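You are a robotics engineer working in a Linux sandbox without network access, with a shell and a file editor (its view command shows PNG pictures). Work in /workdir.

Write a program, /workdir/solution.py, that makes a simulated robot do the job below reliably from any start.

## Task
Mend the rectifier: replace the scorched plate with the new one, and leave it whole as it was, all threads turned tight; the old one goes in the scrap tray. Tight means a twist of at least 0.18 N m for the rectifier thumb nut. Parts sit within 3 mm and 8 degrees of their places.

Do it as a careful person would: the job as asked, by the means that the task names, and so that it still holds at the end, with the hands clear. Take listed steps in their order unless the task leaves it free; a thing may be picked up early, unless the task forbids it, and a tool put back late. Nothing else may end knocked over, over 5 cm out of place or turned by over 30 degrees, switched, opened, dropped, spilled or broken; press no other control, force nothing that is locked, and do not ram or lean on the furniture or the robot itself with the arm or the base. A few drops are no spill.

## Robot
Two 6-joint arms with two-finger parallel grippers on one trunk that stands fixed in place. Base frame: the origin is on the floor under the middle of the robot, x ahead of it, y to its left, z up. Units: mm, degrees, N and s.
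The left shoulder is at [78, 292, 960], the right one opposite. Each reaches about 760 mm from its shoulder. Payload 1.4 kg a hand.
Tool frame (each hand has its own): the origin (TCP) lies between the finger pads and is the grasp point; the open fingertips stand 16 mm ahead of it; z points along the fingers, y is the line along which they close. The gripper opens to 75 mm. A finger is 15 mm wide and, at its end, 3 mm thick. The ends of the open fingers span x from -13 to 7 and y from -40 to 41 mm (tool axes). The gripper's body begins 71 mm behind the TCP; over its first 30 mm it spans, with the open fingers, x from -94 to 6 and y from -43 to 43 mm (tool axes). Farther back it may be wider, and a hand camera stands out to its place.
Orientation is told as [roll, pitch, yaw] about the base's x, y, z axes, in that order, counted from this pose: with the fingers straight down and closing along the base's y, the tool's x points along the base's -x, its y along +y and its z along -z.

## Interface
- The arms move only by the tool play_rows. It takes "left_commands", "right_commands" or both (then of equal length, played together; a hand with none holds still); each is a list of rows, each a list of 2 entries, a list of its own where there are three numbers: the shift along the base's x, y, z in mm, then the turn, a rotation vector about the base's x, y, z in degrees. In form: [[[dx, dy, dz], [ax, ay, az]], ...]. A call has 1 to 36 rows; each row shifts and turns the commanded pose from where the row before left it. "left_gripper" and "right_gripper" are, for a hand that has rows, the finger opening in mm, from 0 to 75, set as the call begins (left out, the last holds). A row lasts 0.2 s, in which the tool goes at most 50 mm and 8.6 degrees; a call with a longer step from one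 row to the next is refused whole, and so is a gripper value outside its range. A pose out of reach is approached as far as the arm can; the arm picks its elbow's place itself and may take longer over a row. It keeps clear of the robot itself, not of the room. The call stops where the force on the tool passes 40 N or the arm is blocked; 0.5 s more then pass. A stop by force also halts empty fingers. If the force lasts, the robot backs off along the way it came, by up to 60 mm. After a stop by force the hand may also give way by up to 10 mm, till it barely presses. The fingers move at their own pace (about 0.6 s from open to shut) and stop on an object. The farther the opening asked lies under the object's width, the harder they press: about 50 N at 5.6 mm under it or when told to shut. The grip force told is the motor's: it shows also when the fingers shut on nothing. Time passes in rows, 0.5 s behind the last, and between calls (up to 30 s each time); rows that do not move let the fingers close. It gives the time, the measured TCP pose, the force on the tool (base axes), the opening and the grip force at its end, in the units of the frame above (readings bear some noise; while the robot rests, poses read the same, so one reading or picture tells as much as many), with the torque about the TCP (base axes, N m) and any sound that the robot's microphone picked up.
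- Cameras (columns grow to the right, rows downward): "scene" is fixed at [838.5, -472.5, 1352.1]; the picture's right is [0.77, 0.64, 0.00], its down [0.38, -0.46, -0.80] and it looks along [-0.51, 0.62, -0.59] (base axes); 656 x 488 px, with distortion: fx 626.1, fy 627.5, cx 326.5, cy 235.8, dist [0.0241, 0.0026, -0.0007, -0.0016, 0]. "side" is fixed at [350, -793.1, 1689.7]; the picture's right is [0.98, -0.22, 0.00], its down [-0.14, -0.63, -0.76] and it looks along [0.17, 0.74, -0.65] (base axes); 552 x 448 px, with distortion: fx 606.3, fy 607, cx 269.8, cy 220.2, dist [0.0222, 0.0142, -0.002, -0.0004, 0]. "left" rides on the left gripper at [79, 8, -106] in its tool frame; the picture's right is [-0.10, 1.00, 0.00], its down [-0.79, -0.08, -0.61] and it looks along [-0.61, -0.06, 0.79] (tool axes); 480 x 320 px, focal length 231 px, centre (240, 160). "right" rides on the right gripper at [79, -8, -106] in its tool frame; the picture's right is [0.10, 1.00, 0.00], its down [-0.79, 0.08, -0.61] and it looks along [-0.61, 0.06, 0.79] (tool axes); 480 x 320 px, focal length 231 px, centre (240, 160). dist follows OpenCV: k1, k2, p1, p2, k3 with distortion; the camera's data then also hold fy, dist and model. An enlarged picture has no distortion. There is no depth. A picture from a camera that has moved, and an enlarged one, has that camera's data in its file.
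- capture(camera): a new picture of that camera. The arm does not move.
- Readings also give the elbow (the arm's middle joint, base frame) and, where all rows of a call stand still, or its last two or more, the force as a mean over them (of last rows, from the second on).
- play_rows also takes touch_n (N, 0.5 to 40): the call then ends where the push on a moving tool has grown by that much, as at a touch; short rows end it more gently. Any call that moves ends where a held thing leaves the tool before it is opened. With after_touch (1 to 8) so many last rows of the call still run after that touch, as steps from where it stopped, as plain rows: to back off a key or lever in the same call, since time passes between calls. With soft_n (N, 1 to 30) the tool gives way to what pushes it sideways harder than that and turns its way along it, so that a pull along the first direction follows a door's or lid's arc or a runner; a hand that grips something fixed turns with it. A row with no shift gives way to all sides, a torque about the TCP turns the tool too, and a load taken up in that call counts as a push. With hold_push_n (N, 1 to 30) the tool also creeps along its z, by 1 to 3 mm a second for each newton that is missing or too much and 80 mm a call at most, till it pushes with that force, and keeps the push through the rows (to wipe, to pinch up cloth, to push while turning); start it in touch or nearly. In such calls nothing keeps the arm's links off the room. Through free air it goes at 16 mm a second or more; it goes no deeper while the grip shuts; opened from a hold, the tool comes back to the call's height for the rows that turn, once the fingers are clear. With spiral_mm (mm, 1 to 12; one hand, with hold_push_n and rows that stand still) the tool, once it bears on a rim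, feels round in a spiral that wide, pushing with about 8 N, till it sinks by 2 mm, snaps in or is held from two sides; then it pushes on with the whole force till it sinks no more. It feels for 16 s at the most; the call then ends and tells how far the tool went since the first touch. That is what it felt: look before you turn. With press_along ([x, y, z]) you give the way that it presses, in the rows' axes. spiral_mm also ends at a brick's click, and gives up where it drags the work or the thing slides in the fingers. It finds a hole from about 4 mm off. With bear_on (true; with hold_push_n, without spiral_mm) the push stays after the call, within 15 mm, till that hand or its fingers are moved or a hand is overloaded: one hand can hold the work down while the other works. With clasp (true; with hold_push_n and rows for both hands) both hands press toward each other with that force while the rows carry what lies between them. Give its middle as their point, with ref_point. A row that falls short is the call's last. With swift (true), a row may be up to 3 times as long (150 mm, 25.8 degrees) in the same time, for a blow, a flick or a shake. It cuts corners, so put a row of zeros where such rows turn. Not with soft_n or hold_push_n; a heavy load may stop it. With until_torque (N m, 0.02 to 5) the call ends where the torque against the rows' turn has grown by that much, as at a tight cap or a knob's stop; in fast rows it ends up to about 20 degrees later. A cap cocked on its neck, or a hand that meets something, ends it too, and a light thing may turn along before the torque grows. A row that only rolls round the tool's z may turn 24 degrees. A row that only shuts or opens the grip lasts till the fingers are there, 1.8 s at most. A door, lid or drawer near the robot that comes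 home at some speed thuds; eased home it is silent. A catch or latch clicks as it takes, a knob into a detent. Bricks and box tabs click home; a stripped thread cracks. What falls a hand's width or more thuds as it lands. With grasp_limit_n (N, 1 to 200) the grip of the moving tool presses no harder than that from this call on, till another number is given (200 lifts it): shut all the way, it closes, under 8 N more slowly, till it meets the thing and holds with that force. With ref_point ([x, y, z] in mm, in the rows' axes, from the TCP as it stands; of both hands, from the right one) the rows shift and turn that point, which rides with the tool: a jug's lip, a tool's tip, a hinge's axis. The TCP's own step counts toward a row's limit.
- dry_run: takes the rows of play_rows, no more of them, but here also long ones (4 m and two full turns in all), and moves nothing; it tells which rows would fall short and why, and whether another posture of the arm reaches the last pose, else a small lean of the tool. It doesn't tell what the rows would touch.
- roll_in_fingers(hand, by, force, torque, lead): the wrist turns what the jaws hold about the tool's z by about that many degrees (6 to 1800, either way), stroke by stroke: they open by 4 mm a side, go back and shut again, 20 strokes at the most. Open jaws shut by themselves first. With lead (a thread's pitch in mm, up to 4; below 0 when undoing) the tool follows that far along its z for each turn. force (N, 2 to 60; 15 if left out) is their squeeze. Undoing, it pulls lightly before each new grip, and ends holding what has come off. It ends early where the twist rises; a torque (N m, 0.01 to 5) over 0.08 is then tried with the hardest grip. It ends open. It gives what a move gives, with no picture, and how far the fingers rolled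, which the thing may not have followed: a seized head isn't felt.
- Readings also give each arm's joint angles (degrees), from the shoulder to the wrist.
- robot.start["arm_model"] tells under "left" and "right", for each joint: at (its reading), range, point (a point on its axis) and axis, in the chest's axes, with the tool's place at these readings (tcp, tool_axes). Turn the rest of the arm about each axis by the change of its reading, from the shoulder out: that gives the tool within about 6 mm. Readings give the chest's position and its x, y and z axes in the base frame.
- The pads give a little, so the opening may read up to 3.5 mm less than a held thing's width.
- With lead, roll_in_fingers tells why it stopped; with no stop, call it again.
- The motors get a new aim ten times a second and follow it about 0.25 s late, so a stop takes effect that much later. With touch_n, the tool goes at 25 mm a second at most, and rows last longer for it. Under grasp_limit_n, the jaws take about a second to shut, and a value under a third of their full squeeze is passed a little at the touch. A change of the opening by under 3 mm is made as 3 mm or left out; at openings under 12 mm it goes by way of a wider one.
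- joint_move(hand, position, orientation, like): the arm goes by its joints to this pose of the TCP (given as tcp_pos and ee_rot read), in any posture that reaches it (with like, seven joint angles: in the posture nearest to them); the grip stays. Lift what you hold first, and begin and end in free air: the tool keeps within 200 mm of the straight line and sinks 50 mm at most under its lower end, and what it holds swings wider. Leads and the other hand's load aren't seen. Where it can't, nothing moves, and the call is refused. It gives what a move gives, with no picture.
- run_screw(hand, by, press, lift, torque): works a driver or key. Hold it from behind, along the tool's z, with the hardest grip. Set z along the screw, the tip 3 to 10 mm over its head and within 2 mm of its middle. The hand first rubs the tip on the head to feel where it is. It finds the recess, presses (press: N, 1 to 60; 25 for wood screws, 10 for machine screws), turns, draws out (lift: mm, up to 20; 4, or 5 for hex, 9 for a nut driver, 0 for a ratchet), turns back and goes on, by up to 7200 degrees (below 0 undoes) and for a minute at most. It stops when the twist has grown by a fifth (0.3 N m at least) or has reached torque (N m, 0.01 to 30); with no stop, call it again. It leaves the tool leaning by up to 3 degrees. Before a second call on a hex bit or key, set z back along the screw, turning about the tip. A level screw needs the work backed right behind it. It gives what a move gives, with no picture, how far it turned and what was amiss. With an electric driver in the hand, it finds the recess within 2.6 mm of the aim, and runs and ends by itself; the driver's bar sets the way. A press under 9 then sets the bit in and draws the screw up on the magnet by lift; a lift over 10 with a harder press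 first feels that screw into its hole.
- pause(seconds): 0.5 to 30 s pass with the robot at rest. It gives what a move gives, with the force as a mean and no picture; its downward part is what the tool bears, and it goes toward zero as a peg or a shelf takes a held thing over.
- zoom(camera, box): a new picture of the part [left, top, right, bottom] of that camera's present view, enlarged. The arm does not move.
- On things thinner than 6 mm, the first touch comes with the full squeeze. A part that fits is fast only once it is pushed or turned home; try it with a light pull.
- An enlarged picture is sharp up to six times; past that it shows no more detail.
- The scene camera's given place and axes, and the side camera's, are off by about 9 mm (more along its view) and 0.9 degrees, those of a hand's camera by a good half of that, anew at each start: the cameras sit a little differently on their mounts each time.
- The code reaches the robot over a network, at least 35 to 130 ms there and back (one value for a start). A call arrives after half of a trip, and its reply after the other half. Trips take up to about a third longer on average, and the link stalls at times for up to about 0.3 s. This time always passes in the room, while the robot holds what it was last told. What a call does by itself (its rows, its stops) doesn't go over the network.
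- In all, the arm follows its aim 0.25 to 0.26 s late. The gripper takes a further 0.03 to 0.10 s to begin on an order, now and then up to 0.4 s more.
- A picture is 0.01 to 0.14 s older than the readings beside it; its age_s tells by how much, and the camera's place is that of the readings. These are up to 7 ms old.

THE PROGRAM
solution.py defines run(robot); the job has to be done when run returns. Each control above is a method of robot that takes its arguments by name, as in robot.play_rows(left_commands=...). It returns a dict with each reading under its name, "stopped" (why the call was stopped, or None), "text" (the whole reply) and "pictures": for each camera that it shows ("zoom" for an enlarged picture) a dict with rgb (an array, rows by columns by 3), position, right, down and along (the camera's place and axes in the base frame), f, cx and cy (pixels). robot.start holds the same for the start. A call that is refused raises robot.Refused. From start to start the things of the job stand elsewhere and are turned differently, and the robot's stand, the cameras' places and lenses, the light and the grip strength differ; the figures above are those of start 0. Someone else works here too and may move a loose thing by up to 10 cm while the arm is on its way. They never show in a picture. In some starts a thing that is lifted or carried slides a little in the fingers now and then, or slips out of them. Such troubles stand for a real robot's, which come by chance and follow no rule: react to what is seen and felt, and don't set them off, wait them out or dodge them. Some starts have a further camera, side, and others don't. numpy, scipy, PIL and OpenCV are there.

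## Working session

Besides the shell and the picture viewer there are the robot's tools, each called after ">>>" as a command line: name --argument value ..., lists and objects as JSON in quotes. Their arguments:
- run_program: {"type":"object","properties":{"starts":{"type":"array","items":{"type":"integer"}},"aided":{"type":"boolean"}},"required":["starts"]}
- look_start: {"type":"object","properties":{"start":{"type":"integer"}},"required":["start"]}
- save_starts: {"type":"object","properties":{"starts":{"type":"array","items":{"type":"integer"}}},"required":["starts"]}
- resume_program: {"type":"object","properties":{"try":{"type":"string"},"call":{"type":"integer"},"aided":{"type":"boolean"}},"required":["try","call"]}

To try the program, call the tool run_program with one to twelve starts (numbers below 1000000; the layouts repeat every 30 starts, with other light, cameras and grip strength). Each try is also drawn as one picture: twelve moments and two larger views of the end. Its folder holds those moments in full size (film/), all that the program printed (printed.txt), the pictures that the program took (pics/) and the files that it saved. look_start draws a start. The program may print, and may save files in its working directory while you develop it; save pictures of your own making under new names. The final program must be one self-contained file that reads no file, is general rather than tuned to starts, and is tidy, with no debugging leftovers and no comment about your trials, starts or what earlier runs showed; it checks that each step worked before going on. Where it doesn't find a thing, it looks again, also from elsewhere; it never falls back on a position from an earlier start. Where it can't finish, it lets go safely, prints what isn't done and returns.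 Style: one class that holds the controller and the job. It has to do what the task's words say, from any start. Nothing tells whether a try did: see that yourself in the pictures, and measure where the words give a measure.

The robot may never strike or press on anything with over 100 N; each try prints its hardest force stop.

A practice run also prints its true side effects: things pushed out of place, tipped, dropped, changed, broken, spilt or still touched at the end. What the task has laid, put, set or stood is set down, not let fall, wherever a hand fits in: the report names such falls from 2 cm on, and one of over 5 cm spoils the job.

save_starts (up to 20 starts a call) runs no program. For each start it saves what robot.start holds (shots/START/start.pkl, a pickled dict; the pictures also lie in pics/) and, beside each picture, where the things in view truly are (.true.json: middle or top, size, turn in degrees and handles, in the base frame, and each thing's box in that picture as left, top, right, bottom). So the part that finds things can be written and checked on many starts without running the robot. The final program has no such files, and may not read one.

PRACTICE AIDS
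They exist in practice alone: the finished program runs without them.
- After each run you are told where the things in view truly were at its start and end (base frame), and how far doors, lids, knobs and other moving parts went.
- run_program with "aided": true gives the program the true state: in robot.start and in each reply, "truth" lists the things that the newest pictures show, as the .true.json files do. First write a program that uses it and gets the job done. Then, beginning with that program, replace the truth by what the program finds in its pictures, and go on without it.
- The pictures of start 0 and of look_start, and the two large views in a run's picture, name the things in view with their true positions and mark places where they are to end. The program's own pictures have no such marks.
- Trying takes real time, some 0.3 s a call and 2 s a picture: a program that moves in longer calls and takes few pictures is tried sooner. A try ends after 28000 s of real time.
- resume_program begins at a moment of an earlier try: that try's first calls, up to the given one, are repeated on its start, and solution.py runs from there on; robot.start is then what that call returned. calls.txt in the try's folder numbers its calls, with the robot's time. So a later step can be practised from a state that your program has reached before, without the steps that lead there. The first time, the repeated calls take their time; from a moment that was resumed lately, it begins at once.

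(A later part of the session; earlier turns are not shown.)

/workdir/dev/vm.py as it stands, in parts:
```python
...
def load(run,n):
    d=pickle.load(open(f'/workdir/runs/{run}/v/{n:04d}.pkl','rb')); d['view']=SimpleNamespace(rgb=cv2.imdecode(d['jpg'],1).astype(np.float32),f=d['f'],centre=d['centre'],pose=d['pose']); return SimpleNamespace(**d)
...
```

```bash
cd /workdir && cat runs/027_start64/printed.txt | cut -c1-220 | head -220
```

```text
   0    0.0 recover 
   0    0.0   let_go 
   0    0.0 clear_right_arm 
   1    4.2 calibrate 
   1    4.2   find_stack 
   5    7.9     stack [519.7 123.  731.9] d [ 0.4 22.  -1.9] fix [ 0. -0.  0.] yaw -40.5 (-1, 0, 1) q=0.94
   7   13.9   stack [518.2 115.  729.8] d [-1.5 -8.  -2.1] fix [0.2 0.  0. ] yaw -41.7 (-1, 0, 1) q=0.91
  10   19.5   stack [512.1 113.2 734.5] d [-6.  -1.8  4.7] fix [0.2 0.2 0.3] yaw -44.5 (-1, 0, 1) q=0.90
  12   24.5   stack [512.2 113.  736.3] d [ 0.1 -0.2  1.7] fix [ 0.5  0.8 -0.5] yaw -45.2 (-1, 0, 1) q=0.92
  12   24.5   map_bench 
  19   36.7   calibrate_fingers 
  23   38.7   < calibrate_fingers  -> True 
  25   42.9   stack [512.4 113.3 739.6] d [0.5 0.4 0.5] fix [-0.1 -0.6 -0. ] yaw -45.0 (-1, 0, 1) q=0.92
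  27   47.9   stack [512.3 113.2 739.8] d [-0.1 -0.1  0.2] fix [ 0.1 -0.2  0.1] yaw -44.7 (-1, 0, 1) q=0.94
  29   53.7   stack [512.2 113.5 739.9] d [-0.1  0.2  0.1] fix [0.1 0.1 0.3] yaw -44.7 (-1, 0, 1) q=0.90
  29   53.7 survey_bench 
  29   53.7   find scrap tray
  31   58.0     bench scrap tray 100 False S[41.1 18.3  0. ]y22 -> S[145.9  16.2   7.2]y101 q=0.30
  32   58.0     bench scrap tray 100 False S[-107.   -42.4    0. ]y22 -> S[-70.2   7.1  14.3]y90 q=0.19
  33   58.0     bench scrap tray 100 True S[ 101.7 -129.8    0. ]y22 -> S[145.2 -73.4   0.9]y102 q=0.55
  33   58.0     look_closely scrap tray 0.6
  35   65.2       bench scrap tray 30 True S[146.  -73.4   0.4]y102 -> S[148.  -74.2   0.4]y102 q=0.70
  35   65.2     < look_closely  -> True 
  35   65.2   find new plate
  37   69.6     bench new plate 100 False S[42.4 17.7  0. ]y22 -> S[84.1 45.5 25.8]y92 q=0.43
  38   69.6     bench new plate 100 True S[-105.6  -42.9    0. ]y22 -> S[-149.6   -5.    17. ]y90 q=0.66
  38   69.6     look_closely new plate 0.6
  40   75.4       bench new plate 30 True S[-149.6   -5.    17. ]y90 -> S[-151.2   -6.2   17.6]y90 q=0.94
  40   75.4     < look_closely  -> True 
  40   75.4   map_bench 
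  46   83.8 take_apart 
  46   83.8   bring thumb nut park
  46   83.8     take_off thumb nut
  46   83.8       unscrew 
  48   86.7         stack [512.2 113.7 740.1] d [-0.   0.2  0.3] fix [ 0.1 -0.1  0. ] yaw -44.9 (-1, 0, 1) q=0.92
  48   86.7         < nut_arc  -> (-87.4,42.6) 
  50   90.2         stack [512.1 113.9 740.4] d [-0.1  0.2  0.2] fix [-0.1  0.1  0.2] yaw -44.7 (-1, 0, 1) q=0.90
  50   90.2         < see_on_stud view thumb nut -> S[  0.    0.  120.3]y0 
  52   97.5         < stroke -87.4 42.6 120.3 12.0 -> None tip S[ -1.1  -4.2 123.6]y87 gap 24.4 F [-1.3, 1.6, 0.9] T -0.02
  55  106.7         < stroke -87.4 42.6 120.7 0 -> None tip S[ -0.9  -4.5 126.5]y86 gap 24.6 F [-0.2, -0.1, -0.2] T -0.05
  58  116.2         < stroke -87.4 42.6 121.1 0 -> None tip S[ -1.1  -4.8 127.2]y86 gap 24.8 F [-1.2, 0.6, 0.3] T -0.05
  60  119.8         stack [511.7 114.1 740.7] d [-0.4  0.3  0.3] fix [0.  0.  0.4] yaw -44.6 (-1, 0, 1) q=0.89
  60  119.8         < see_on_stud view thumb nut -> S[  0.    0.  120.7]y-0 
  62  126.5         < stroke -87.4 42.6 120.7 0 -> None tip S[ -0.5  -4.2 128.1]y86 gap 24.4 F [-2.2, 1.1, 0.0] T -0.06
  64  134.6         < stroke -87.4 42.6 121.1 0 -> None tip S[ -0.7  -4.8 127.8]y86 gap 24.4 F [-4.6, 2.7, -0.4] T -0.04
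  66  142.6         < stroke -87.4 42.6 121.4 0 -> None tip S[ -0.8  -4.2 129.1]y86 gap 24.8 F [-2.4, 1.7, 0.1] T -0.05
  68  146.2         stack [512.  113.9 740.6] d [ 0.2 -0.2 -0. ] fix [-0.1  0.2  0.1] yaw -44.7 (-1, 0, 1) q=0.89
  68  146.2         < see_on_stud view thumb nut -> S[  0.    0.  121.4]y0 
  69  151.5         < stroke -87.4 42.6 121.4 0 -> None tip S[ -1.2  -3.8 127.6]y87 gap 24.6 F [-1.4, 2.4, -0.7] T -0.08
  71  159.5         < stroke -87.4 42.6 121.7 0 -> None tip S[ -1.5  -4.3 126.4]y86 gap 24.2 F [-2.7, 2.6, -0.5] T -0.11
  73  167.5         < stroke -87.4 42.6 122.1 0 -> None tip S[ -1.3  -3.8 127.8]y87 gap 24.6 F [-2.6, 3.1, -0.5] T -0.08
  75  171.1         stack [511.5 114.2 740.9] d [-0.5  0.3  0.3] fix [ 0.1 -0.1  0.9] yaw -44.7 (-1, 0, 1) q=0.89
  75  171.1         < see_on_stud view thumb nut -> S[  0.    0.  123.5]y0 
  76  176.4         < stroke -87.4 42.6 123.5 0 -> None tip S[ -0.6  -3.3 129.9]y86 gap 24.6 F [0.5, 0.5, 0.1] T -0.03
  78  184.3         < stroke -87.4 42.6 123.9 0 -> None tip S[ -0.8  -4.4 129.9]y86 gap 24.2 F [-2.9, 1.8, 0.3] T -0.06
  80  192.2         < stroke -87.4 42.6 124.3 0 -> None tip S[ -0.5  -4.3 131.1]y86 gap 24.6 F [0.1, -0.1, 1.2] T -0.07
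  82  196.1         stack [511.2 114.4 741.1] d [-0.3  0.1  0.1] fix [0.  0.  0.5] yaw -44.6 (-1, 0, 1) q=0.89
  82  196.1         < see_on_stud view thumb nut -> S[  0.   0. 124.]y-0 
  83  201.2         < stroke -87.4 42.6 124.0 0 -> None tip S[ -0.8  -4.3 131. ]y86 gap 24.8 F [-2.6, 1.4, 0.6] T -0.06
  85  209.2         < stroke -87.4 42.6 124.3 0 -> None tip S[ -0.3  -2.6 129.6]y87 gap 24.4 F [-1.7, 2.2, 0.1] T -0.08
  88  218.5         < stroke -87.4 42.6 124.7 0 -> None tip S[ -1.   -4.3 132.1]y86 gap 24.4 F [-2.5, 1.9, 0.7] T -0.08
  90  221.4         < comes_off 125.1 42.6 -> False tip S[ -0.6  -4.1 132.1]y87 gap 24.4 F [-0.7, 1.4, -0.2] T 0.05
  92  225.1         stack [510.9 114.5 741.2] d [-0.3  0.1  0.1] fix [0.  0.  0.5] yaw -44.6 (-1, 0, 1) q=0.89
  92  225.1         < see_on_stud view thumb nut -> S[  0.    0.  125.6]y0 
  93  230.2         < stroke -87.4 42.6 125.6 0 -> None tip S[ -0.8  -4.  132.8]y86 gap 24.8 F [-3.4, 1.3, -0.3] T -0.07
  95  233.3         < comes_off 126.0 42.6 -> False tip S[ -0.3  -3.8 133.2]y87 gap 24.8 F [2.0, -0.6, 2.7] T 0.02
  98  242.5         < stroke -87.4 42.6 126.0 0 -> None tip S[  0.   -3.9 134.8]y87 gap 24.4 F [-1.2, 1.3, -0.5] T 0.01
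  99  244.2         < comes_off 126.3 42.6 -> True tip S[  0.7  -3.6 144.3]y87 gap 24.4 F [1.2, -0.4, 0.7] T -0.01
 100  245.8       < lift_off  -> None tip S[  1.2  -3.6 155. ]y87 gap 24.4 F [-0.7, 0.0, -0.2] T -0.01
 100  245.8     park thumb nut
 100  245.8       < parking_pose thumb nut -> S[-18.6 -95.8   6. ]y0 
 102  253.8       < release  -> None tip S[-21.7 -96.6   6.7]y1 gap 47.4 F [-1.5, 0.5, 0.5] T 0.03
 104  255.4       bench thumb nut 12 True S[-17.9 -96.6   0. ]y1 -> S[-20.3 -97.2   2.4]y1 q=0.73
 104  255.4   bring pressure ring park
 104  255.4     take_off pressure ring
 106  259.6       stack [511.  115.3 741.3] d [0.1 0.8 0.2] fix [-0.1 -0.3  0.5] yaw -44.4 (-1, 0, 1) q=0.94
 106  259.6       < see_on_stud view pressure ring -> S[  0.    0.  111.4]y-0 
 108  262.4       stack [511.5 115.3 740.8] d [ 0.4 -0.  -0.5] fix [-0.2 -0.   0.5] yaw -44.3 (-1, 0, 1) q=0.94
 110  265.6       < grasp pressure ring S[  0.    0.  111.5]y30 G[-4.  0.  2.]y0p0 -> None tip S[ -4.2  -3.8 114.5]y30 gap 25.5 F [0.1, -0.2, 0.5] T 0.01
 111  268.3       < lift_off  -> None tip S[ -5.1  -3.9 144.8]y30 gap 25.5 F [2.6, -0.9, -0.6] T 0.03
 111  268.3     park pressure ring
 111  268.3       < parking_pose pressure ring -> S[-68.4 -88.3   4. ]y0 
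 113  273.9       < release  -> None tip S[-71.5 -91.    3.9]y0 gap 49.5 F [-1.5, 0.9, -0.4] T 0.01
 115  275.5       bench pressure ring 12 True S[-66.2 -89.8   0. ]y0 -> S[-66.2 -89.6   1.1]y0 q=0.79
 115  275.5   bring insulator park
 115  275.5     take_off insulator
 117  279.6       stack [511.3 115.7 740.7] d [-0.2  0.4 -0.1] fix [ 0.1 -0.2  0.5] yaw -44.3 (-1, 0, 1) q=0.95
 117  279.6       < see_on_stud view insulator -> S[  0.    0.  104.3]y-0 
 119  282.6       stack [511.7 115.4 740.2] d [ 0.4 -0.3 -0.5] fix [-0.2  0.1  0.6] yaw -44.2 (-1, 0, 1) q=0.90
 121  286.0       < grasp insulator S[  0.    0.  103.5]y30 G[-4.  0.  2.]y0p0 -> None tip S[ -4.6  -3.  105.7]y30 gap 21.4 F [0.5, -0.3, -0.6] T 0.06
 122  288.8       < lift_off  -> None tip S[ -3.8  -3.7 146.4]y30 gap 21.4 F [1.2, -0.3, -1.3] T -0.02
 122  288.8     park insulator
 122  288.8       < parking_pose insulator -> S[ 19.3 -97.3   3.2]y0 
 124  294.8       < release  -> None tip S[ 17.8 -97.4   5.1]y0 gap 46.2 F [-1.1, 1.7, 0.1] T 0.04
 126  296.4       bench insulator 12 True S[ 23.2 -97.3   0. ]y0 -> S[ 22.1 -97.7   4. ]y0 q=0.63
 126  296.4   bring red lug park
 126  296.4     take_off red lug
 128  300.5       stack [511.  114.4 740.4] d [-0.7 -1.   0.2] fix [ 0.3  0.6 -0.3] yaw -44.3 (-1, 0, 1) q=0.92
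 128  300.5       < see_on_stud view red lug -> S[ 0.   0.  99.3]y-3 
 130  306.8       stack [510.8 114.1 741.1] d [-0.2 -0.3  0.6] fix [-0.   0.1 -1.2] yaw -44.1 (-1, 0, 1) q=0.89
 132  310.7       < grasp red lug S[-0.  -0.1 97.1]y-3 G[ -4.  -13.5   2. ]y0p0 -> None tip S[ -5.6 -13.4  97.6]y-3 gap 47.8 F [0.0, -0.6, 0.5] T -0.02
 133  313.7       < lift_off  -> None tip S[ -2.6 -14.3 152. ]y-3 gap 47.8 F [-0.3, -0.1, -0.1] T 0.02
 133  313.7     park red lug
 133  313.7       < parking_pose red lug -> S[-108.4  -86.4    3.1]y-0 
 135  319.2       < release  -> None tip S[-110.8  -88.3    2.7]y-0 gap 70.8 F [-0.8, 0.8, -0.1] T -0.01
 137  320.8       bench red lug 12 True S[-106.   -74.4    0. ]y-0 -> S[-105.5  -75.6   -0.2]y2 q=0.82
 137  320.8   bring plate park
 137  320.8     take_off plate
 139  325.6       stack [510.6 114.9 740.8] d [-0.2  0.8 -0.2] fix [ 0.1 -0.4 -0.1] yaw -44.2 (-1, 0, 1) q=0.95
 139  325.6       < see_on_stud view plate -> S[ 0.   0.  88.1]y-0 
 141  331.1       stack [510.7 114.7 740.7] d [ 0.1 -0.3 -0.1] fix [-0.   0.1  0.2] yaw -44.1 (-1, 0, 1) q=0.94
 144  337.9       < settle S[-4.   0.  89.3]y-0 (1.6,2.0,1.3) -> None tip S[-3.5 -0.5 89.6]y-0 gap 70.8 F [0.9, -0.2, 0.7] T 0.01
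 145  339.4       < grasp plate S[ 0.   0.  87.5]y-0 G[-4.   0.   1.8]y0p0 -> None tip S[-3.5 -0.7 89.6]y0 gap 48.8 F [1.2, 0.0, -0.1] T -0.04
 146  342.8       < lift_off  -> None tip S[ -4.5   0.  142.5]y0 gap 48.8 F [-0.3, -0.6, -0.6] T 0.0
 146  342.8     park plate
 146  342.8       < parking_pose plate -> S[-162.6  -94.2    3.1]y0 
 148  349.0       < release  -> None tip S[-167.   -94.4    2.2]y0 gap 71.8 F [-0.1, 0.2, 0.3] T 0.03
 150  350.6       bench plate 12 True S[-163.6  -94.5    0. ]y0 -> S[-163.9  -94.1    0.9]y0 q=0.94
 150  350.6   bring spacer park
 150  350.6     take_off spacer
 152  355.4       stack [507.  116.5 739.5] d [-3.7  1.8 -1.3] fix [ 0.6 -0.3 -4.3] yaw -44.4 None q=0.82
 152  355.4       < see_on_stud view spacer -> S[ 0.   0.  82.9]y-0 
 154  359.0       stack [508.2 116.2 738.9] d [ 1.2 -0.3 -0.6] fix [-0.5  0.2 -1.2] yaw -44.1 None q=0.88
 157  365.8       < settle S[-3.5 -2.  82.3]y30 (1.6,2.0,1.3) -> None tip S[-2.6 -2.5 83. ]y30 gap 37.7 F [-0.8, 0.7, -0.4] T 0.0
 158  366.8       < grasp spacer S[ 0.   0.  79.5]y30 G[-4.   0.   2.8]y0p0 -> None tip S[-2.7 -2.2 83.1]y30 gap 14.0 F [-1.2, 0.4, 0.1] T 0.0
 159  370.4       < lift_off  -> None tip S[ -3.7  -1.8 145.3]y30 gap 14.0 F [0.0, -0.5, 0.3] T 0.01
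 159  370.4     park spacer
 159  370.4       < parking_pose spacer -> S[  -8.1 -143.1    4.6]y0 
 161  376.1       < release  -> None tip S[  -9.7 -142.3    5.3]y0 gap 38.0 F [-0.6, -0.1, -0.2] T 0.02
 163  377.7       bench spacer 12 True S[  -6.4 -142.1    0. ]y1 -> S[  -4.3 -141.2    0.5]y1 q=0.63
 163  377.7 scrap_old_plate 
 163  377.7   bring scorched plate scrap
 163  377.7     take_off scorched plate
 165  382.1       stack [509.7 114.7 740.1] d [ 1.5 -1.4  1.2] fix [-0.7  0.6  0.9] yaw -44.4 None q=0.91
 165  382.1       < see_on_stud view scorched plate -> S[ 0.   0.  72.2]y-0 
 167  386.8       stack [510.  113.9 739.5] d [ 0.3 -0.8 -0.5] fix [-0.2  0.4  0.7] yaw -44.5 None q=0.81
 169  390.5       < grasp scorched plate S[ 0.   0.  71.5]y0 G[-4.   0.   1.8]y0p0 -> None tip S[-5.   0.  73.9]y0 gap 48.8 F [0.4, -0.7, 0.2] T 0.0
 170  394.3       < lift_off  -> None tip S[ -5.7   0.2 141.2]y0 gap 48.8 F [0.6, -0.2, -0.3] T 0.0
 170  394.3     scrap scorched plate
 170  394.3       < pose_in_tray  -> S[124.6 -66.4  12.2]y10 
 172  398.8       bench scrap tray 40 True S[149.9 -73.6   0.5]y102 -> S[146.  -70.8   0.8]y102 q=0.63
 173  398.8       load [ 1.4 -0.   0.3] [-0.8 -0.4 -0.1] q=0.71
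 173  398.8       < pose_in_tray  -> S[121.  -63.8  11. ]y11 
 175  402.8       < release 58 -> None tip S[121.7 -63.1  12.5]y10 gap 57.7 F [2.6, -1.5, 1.1] T -0.02
 177  405.1       bench scorched plate 30 True S[125.8 -62.9   4. ]y10 -> S[127.2 -62.1   6.8]y10 q=0.74
 177  405.1 put_together 
 177  405.1   bring new plate put_on
 177  405.1     pick_up new plate
 177  405.1       < way_to_grip new plate -> (S[-149.4   -4.4   18. ]y-0,G[-4.   0.   1.8]y0p0,72) 
 179  410.6       bench new plate 20 True S[-149.4   -4.4   18. ]y90 -> S[-151.7   -5.5   17.4]y90 q=0.94
 182  415.9       < grasp new plate S[-151.7   -5.5   17.4]y-0 G[-4.   0.   1.8]y0p0 -> None tip S[-156.2   -5.1   17.6]y-0 gap 48.8 F [-0.1, 0.7, -0.5] T -0.03
 182  415.9     put_on new plate
 184  420.0       stack [510.  114.3 739.5] d [-0.   0.4  0. ] fix [ 0.  -0.2 -0.6] yaw -44.4 (-1, 0, 1) q=0.93
 185  420.0       load [ 0.1 -0.1  1.8] [ 0.1 -0.1  0.1] q=0.87
 187  425.3       < settle S[ -4.1   0.1 142. ]y-0 (1.1,1.1,3.5) -> None tip S[ -3.6   1.1 141.7]y-0 gap 48.8 F [1.2, -2.0, 0.7] T -0.01
 188  427.5       < lower 129.0 -44.4 (0,0) -> True tip S[ -5.5   0.1 126.7]y-0 gap 48.8 F [-1.6, 0.3, -0.7] T 0.03
 189  429.3       < lower 117.6 -44.4 (0,0) 4 -> True tip S[ -5.4   0.1 116.9]y-0 gap 48.8 F [-2.9, 0.7, -0.7] T 0.03
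 190  431.1       < lower 106.2 -44.4 (0,0) 4 -> True tip S[ -4.7  -0.  106.7]y-0 gap 48.8 F [-0.8, 0.3, 0.6] T -0.02
 191  432.9       < lower 94.8 -44.4 (0,0) 4 -> True tip S[-4.5 -0.2 93.6]y-0 gap 48.8 F [-1.9, 0.5, -0.9] T 0.02
 192  434.7       < lower 83.4 -44.4 (0,0) 4 -> True tip S[-4.4 -0.2 83.5]y-0 gap 48.8 F [-1.2, 0.8, -0.6] T -0.03
 193  436.5       < lower 72.0 -44.4 (0,0) 4 -> True tip S[-4.5 -0.3 71.7]y-0 gap 48.8 F [-1.1, -0.3, 0.9] T 0.01
 194  437.5       < release  -> None tip S[-4.5 -0.2 71.8]y-0 gap 71.8 F [-0.4, -0.4, 0.4] T 0.01
 196  439.1       stack [509.9 114.4 739.7] d [-0.1  0.   0.2] fix [ 0.1 -0.  -0.4] yaw -44.4 (-1, 0, 1) q=0.92
 196  439.1       < see_on_stud view new plate -> S[ 0.  0. 72.]y-0 
 196  439.1   bring spacer put_on
 196  439.1     pick_up spacer
 196  439.1       < way_to_grip spacer -> (S[  -5.6 -141.1   -0.6]y0,G[-4.   0.   2.8]y0p0,38) 
 198  448.8       bench spacer 20 True S[  -5.6 -141.1   -0.6]y1 -> S[  -5.1 -141.3    0.6]y1 q=0.63
 201  453.4       < grasp spacer S[  -4.7 -141.3    0.3]y0 G[-4.   0.   2.8]y0p0 -> None tip S[ -10.3 -141.6    2.4]y0 gap 13.8 F [0.7, 0.5, -0.8] T 0.0
 201  453.4     put_on spacer
 203  457.7       stack [510.  115.  739.7] d [0.1 0.6 0. ] fix [-0.  -0.3  0.1] yaw -44.4 (-1, 0, 1) q=0.93
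 204  457.7       load [ 1.9 -0.2  1.2] [0.1 0.1 0. ] q=0.71
 206  463.0       < settle S[ -5.1  -2.8 143.6]y30 (1.1,1.1,3.5) -> None tip S[ -5.5  -2.8 143.2]y30 gap 13.8 F [-1.7, 0.5, -0.4] T -0.01
 207  465.3       < lower 129.0 -14.4 (0,0) -> True tip S[ -5.5  -3.  131. ]y30 gap 13.8 F [-1.0, -0.4, -0.2] T -0.02
 208  467.3       < lower 116.8 -14.4 (0,0) 4 -> True tip S[ -4.9  -3.2 117.8]y30 gap 13.8 F [0.1, 0.0, 0.9] T 0.05
 209  469.1       < lower 104.5 -14.4 (0,0) 4 -> True tip S[ -4.7  -2.6 107.2]y30 gap 13.8 F [-3.2, 1.2, -0.5] T 0.03
 210  471.1       < lower 92.2 -14.4 (0,0) 4 -> True tip S[-4.5 -2.8 94.6]y30 gap 13.8 F [0.0, 0.2, -0.5] T -0.02
 211  473.1       < lower 80.0 -14.4 (0,0) 4 -> True tip S[-4.5 -2.9 82.9]y30 gap 13.8 F [0.0, -0.9, 0.0] T 0.0
 212  474.1       < release  -> None tip S[-4.5 -2.9 83. ]y30 gap 38.0 F [0.2, 0.0, -0.1] T -0.02
 214  475.6       stack [510.1 115.5 740.1] d [0.1 0.6 0.4] fix [-0.  -0.3 -0.8] yaw -44.4 (-1, 0, 1) q=0.88
 214  475.6       < see_on_stud view spacer -> S[ 0.   0.  79.7]y0 
 214  475.6   bring plate put_on
 214  475.6     pick_up plate
 214  475.6       < way_to_grip plate -> (S[-161.7  -95.2    1. ]y0,G[-4.   0.   1.8]y0p0,72) 
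 216  482.2       bench plate 20 True S[-161.7  -95.2    1. ]y0 -> S[-162.3  -95.8    0.4]y0 q=0.93
 218  486.5       < settle S[-166.1  -95.8    6.9]y0 (1.6,2.0,2.0) -> None tip S[-166.3  -94.9    5. ]y0 gap 72.0 F [-0.1, 0.4, -1.2] T -0.03
 220  489.5       < grasp plate S[-162.1  -95.8    0.1]y0 G[-4.   0.   1.8]y0p0 -> None tip S[-170.1  -96.1    1.6]y1 gap 48.8 F [-1.1, 0.7, 0.1] T 0.0
 220  489.5     put_on plate
 222  494.3       stack [510.2 115.7 740.2] d [0.1 0.1 0.1] fix [-0.  -0.1  0.3] yaw -44.4 (-1, 0, 1) q=0.94
 223  494.3       load [ 3.9 -0.1  0.4] [ 0.  -0.4 -0.2] q=0.89
 224  497.5       < settle S[ -7.9   0.1 143.4]y0 (1.1,1.1,3.5) -> None tip S[ -7.2   0.3 144. ]y0 gap 48.8 F [-1.1, 0.8, -0.5] T 0.06
 225  499.6       < lower 129.0 -44.4 (0,0) -> True tip S[ -9.1  -0.7 130.9]y0 gap 48.8 F [-1.3, 0.6, -1.2] T 0.01
 226  501.6       < lower 115.3 -44.4 (0,0) 4 -> True tip S[ -9.1  -0.6 118.6]y0 gap 48.8 F [-0.7, 0.2, 0.5] T 0.0
 227  503.6       < lower 101.7 -44.4 (0,0) 4 -> True tip S[ -7.9  -0.5 104.5]y0 gap 48.8 F [0.4, -0.4, 0.0] T 0.02
 228  505.6       < lower 88.0 -44.4 (0,0) 4 -> True tip S[-8.1 -0.5 91. ]y0 gap 48.8 F [-1.3, 0.8, -0.4] T 0.01
 229  506.6       < release  -> None tip S[-8.  -0.4 91.3]y0 gap 71.8 F [0.8, -1.2, 0.3] T -0.02
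 231  508.2       stack [509.9 115.1 740.3] d [-0.3 -0.6  0.1] fix [ 0.2  0.3 -0.3] yaw -44.4 (-1, 0, 1) q=0.93
 231  508.2       < see_on_stud view plate -> S[ 0.  0. 88.]y-0 
 231  508.2   bring red lug put_on
 231  508.2     pick_up red lug
 231  508.2       < way_to_grip red lug -> (S[-103.8  -76.3    0.7]y2,G[ -4.  -13.5   2. ]y0p0,71) 
 233  516.4       bench red lug 20 True S[-103.8  -76.3    0.7]y2 -> S[-103.9  -76.4    0.5]y2 q=0.81
 235  521.4       < settle S[-107.1  -90.     7.2]y2 (1.6,2.0,2.0) -> None tip S[-107.2  -90.4    8.2]y2 gap 71.8 F [0.5, -0.3, 0.6] T 0.0
 237  524.8       < grasp red lug S[-103.5  -76.3    0.2]y2 G[ -4.  -13.5   2. ]y0p0 -> None tip S[-107.6  -89.7    2.1]y2 gap 47.8 F [-1.1, -0.1, -0.2] T 0.0
 237  524.8     put_on red lug
 239  528.9       stack [510.  115.1 740.4] d [ 0.1 -0.   0.1] fix [-0.   0.   0.3] yaw -44.4 (-1, 0, 1) q=0.95
 240  528.9       load [-0.  -0.1 -0.2] [-0.1 -0.  -0.3] q=0.73
 242  534.2       < settle S[ -4.  -13.4 144.2]y0 (1.1,1.1,3.5) -> None tip S[ -3.8 -14.2 144.4]y0 gap 47.8 F [-0.9, -0.1, -0.8] T -0.01
 243  536.4       < lower 129.0 -44.4 (0,0) -> True tip S[ -4.  -13.9 132. ]y0 gap 47.8 F [-1.0, -0.3, 0.5] T 0.01
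 244  538.2       < lower 118.0 -44.4 (0,0) 4 -> True tip S[ -3.6 -14.3 120.9]y0 gap 47.8 F [-0.4, -0.6, 0.0] T 0.0
 245  540.0       < lower 107.0 -44.4 (0,0) 4 -> True tip S[ -2.9 -13.8 110.3]y0 gap 47.8 F [-0.7, -0.7, -0.4] T 0.01
 246  542.0       < lower 96.0 -44.4 (0,0) 4 -> True tip S[ -3.3 -13.6  99.5]y0 gap 47.8 F [-1.4, -0.2, 0.0] T 0.01
 247  543.0       < release  -> None tip S[ -3.2 -13.6  99.7]y0 gap 70.8 F [1.1, -0.5, 0.6] T 0.02
 249  544.5       stack [510.  114.8 740.4] d [ 0.1 -0.2  0. ] fix [-0.   0.1 -0.4] yaw -44.4 (-1, 0, 1) q=0.91
 249  544.5       < see_on_stud view red lug -> S[ 0.   0.  98.4]y2 
 249  544.5   bring insulator put_on
 249  544.5     pick_up insulator
 249  544.5       < way_to_grip insulator -> (S[ 25.7 -96.1   1.4]y0,G[-4.  0.  2.]y0p0,46) 
 251  553.0       bench insulator 20 True S[ 25.7 -96.1   1.4]y1 -> S[ 25.4 -97.   -0.3]y1 q=0.68
 254  557.9       < grasp insulator S[ 25.3 -97.   -0.1]y0 G[-4.  0.  2.]y0p0 -> None tip S[ 20.6 -95.6   3.4]y0 gap 21.2 F [-0.3, 1.6, 0.7] T -0.01
```

```bash
cd /workdir && cat dev/vm.py dev/lib.py; python - <<'E'
import sys; sys.path.insert(0,'/workdir/dev')
from vm import *
d=load('027_start64',249)
for t in d.truth: print(t)
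E
```

```text
import sys,pickle,glob; sys.path.insert(0,'/workdir/dev')
from lib import *
def load(run,n):
    d=pickle.load(open(f'/workdir/runs/{run}/v/{n:04d}.pkl','rb')); d['view']=SimpleNamespace(rgb=cv2.imdecode(d['jpg'],1).astype(np.float32),f=d['f'],centre=d['centre'],pose=d['pose']); return SimpleNamespace(**d)
def montage(ims,out,cols=3,w=520):
    ims=[cv2.resize(np.uint8(i),(w,w*i.shape[0]//i.shape[1]),interpolation=cv2.INTER_AREA) for i in ims]; h=max(i.shape[0] for i in ims)
    M=np.zeros((h*((len(ims)+cols-1)//cols),w*cols,3),np.uint8)
    for k,i in enumerate(ims): M[k//cols*h:k//cols*h+i.shape[0],k%cols*w:k%cols*w+w]=i
    cv2.imwrite(out,M[...,::-1])
if __name__=='__main__':
    ims=[]
    for a in sys.argv[1:]:
        run,ns=a.split(':')
        for n in ns.split(','):
            d=load(run,int(n)); im=np.uint8(d.view.rgb).copy(); cv2.putText(im,f'{run[-7:]} {n}',(5,25),0,0.9,(255,0,0),2); ims.append(im); print(run,n,im.shape,d.q.round(1))
    montage(ims,'/workdir/tmp/m.png',3 if len(ims)>4 else 2,520 if len(ims)>4 else 720)
import glob,json,pickle,time
import os
os.environ['OMP_NUM_THREADS']=os.environ['OPENBLAS_NUM_THREADS']='1'
SRC=''.join(open(f).read() for f in sorted(glob.glob('/workdir/src/[a-z]_*.py')))
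for a,b in eval(os.environ.get('SUB','[]')):
    assert a in SRC,a
    SRC=SRC.replace(a,b)
open('/workdir/tmp/all.py','w').write(SRC); exec(compile(SRC,'/workdir/tmp/all.py','exec')); cv2.setNumThreads(1)
np.set_printoptions(precision=1,suppress=True,linewidth=200)
def truth(i): return {t['name']:t for f in glob.glob(f'/workdir/shots/{i}/pics/*.true.json') for t in json.load(open(f))['things']}
def start(i): return pickle.load(open(f'/workdir/shots/{i}/start.pkl','rb'))
def draw(view,thing,X,solids=(),im=None,k=1):
    if im is None: im=cv2.resize(view.rgb.astype(np.uint8)[...,::-1],None,fx=k,fy=k,interpolation=cv2.INTER_CUBIC).copy()
    C=inv(view.pose)@X
    for u in project(view,apply(C,visible(thing,C,solids)[:,:3])): cv2.circle(im,tuple(int(round(c)) for c in (u+.5)*k-.5),0 if k==1 else 1,(0,255,0),-1)
    return im
{'name': 'black lug', 'centre': [503.0, 93.0, 776.0], 'size': [22.0, 49.0, 8.0], 'yaw': -45.0, 'tilt': 0, 'foot_top_z': [772.0, 780.0]}
{'name': 'rectifier plate', 'centre': [513.0, 103.0, 784.0], 'size': [50.0, 50.0, 8.0], 'yaw': -45.0, 'tilt': 0, 'foot_top_z': [780.0, 788.0]}
{'name': 'rectifier plate', 'centre': [513.0, 103.0, 799.0], 'size': [50.0, 50.0, 8.0], 'yaw': -45.0, 'tilt': 0, 'foot_top_z': [795.0, 803.0]}
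{'name': 'plate spacer', 'centre': [513.0, 103.0, 807.0], 'size': [16.0, 16.0, 8.0], 'yaw': -45.0, 'tilt': 0, 'foot_top_z': [803.0, 811.0]}
{'name': 'new plate', 'centre': [512.0, 103.0, 815.0], 'size': [50.0, 50.0, 8.0], 'yaw': -45.0, 'tilt': 0, 'foot_top_z': [811.0, 819.0]}
{'name': 'plate spacer', 'centre': [512.0, 103.0, 823.0], 'size': [16.0, 16.0, 8.0], 'yaw': -41.0, 'tilt': 0, 'foot_top_z': [819.0, 827.0]}
{'name': 'rectifier plate', 'centre': [512.0, 103.0, 831.0], 'size': [50.0, 50.0, 8.0], 'yaw': -45.0, 'tilt': 0, 'foot_top_z': [827.0, 835.0]}
{'name': 'red lug', 'centre': [503.0, 93.0, 839.0], 'size': [22.0, 49.0, 8.0], 'yaw': -45.0, 'tilt': 4, 'foot_top_z': [833.0, 845.0]}
{'name': 'stack insulator', 'centre': [462.0, 20.0, 744.0], 'size': [24.0, 24.0, 8.0], 'yaw': -69.0, 'tilt': 0, 'foot_top_z': [740.0, 748.0]}
{'name': 'pressure ring', 'centre': [403.0, 89.0, 744.0], 'size': [28.0, 28.0, 8.0], 'yaw': -73.0, 'tilt': 0, 'foot_top_z': [740.0, 748.0]}
{'name': 'rectifier thumb nut', 'centre': [430.0, 51.0, 747.0], 'size': [26.0, 26.0, 14.0], 'yaw': -94.0, 'tilt': 0, 'foot_top_z': [740.0, 754.0]}
{'name': 'scorched plate', 'centre': [557.0, -30.0, 748.0], 'size': [50.0, 50.0, 8.0], 'yaw': -35.0, 'tilt': 0, 'foot_top_z': [744.0, 752.0]}
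{'name': 'scrap', 'top': [566.0, -52.0, 744.0], 'size': [104.0, 104.0], 'yaw': -33.0}
{'name': 'rectifier block', 'centre': [513.0, 103.0, 809.0], 'size': [100.0, 80.0, 137.0], 'yaw': -45.0, 'tilt': 0, 'foot_top_z': [740.0, 877.0]}
{'name': 'vacuum tube', 'centre': [583.0, 209.0, 787.0], 'size': [31.0, 31.0, 82.0], 'yaw': -45.0, 'tilt': 0, 'foot_top_z': [746.0, 828.0]}
{'name': 'vacuum tube', 'centre': [548.0, 244.0, 785.0], 'size': [31.0, 31.0, 78.0], 'yaw': -45.0, 'tilt': 0, 'foot_top_z': [746.0, 824.0]}
```

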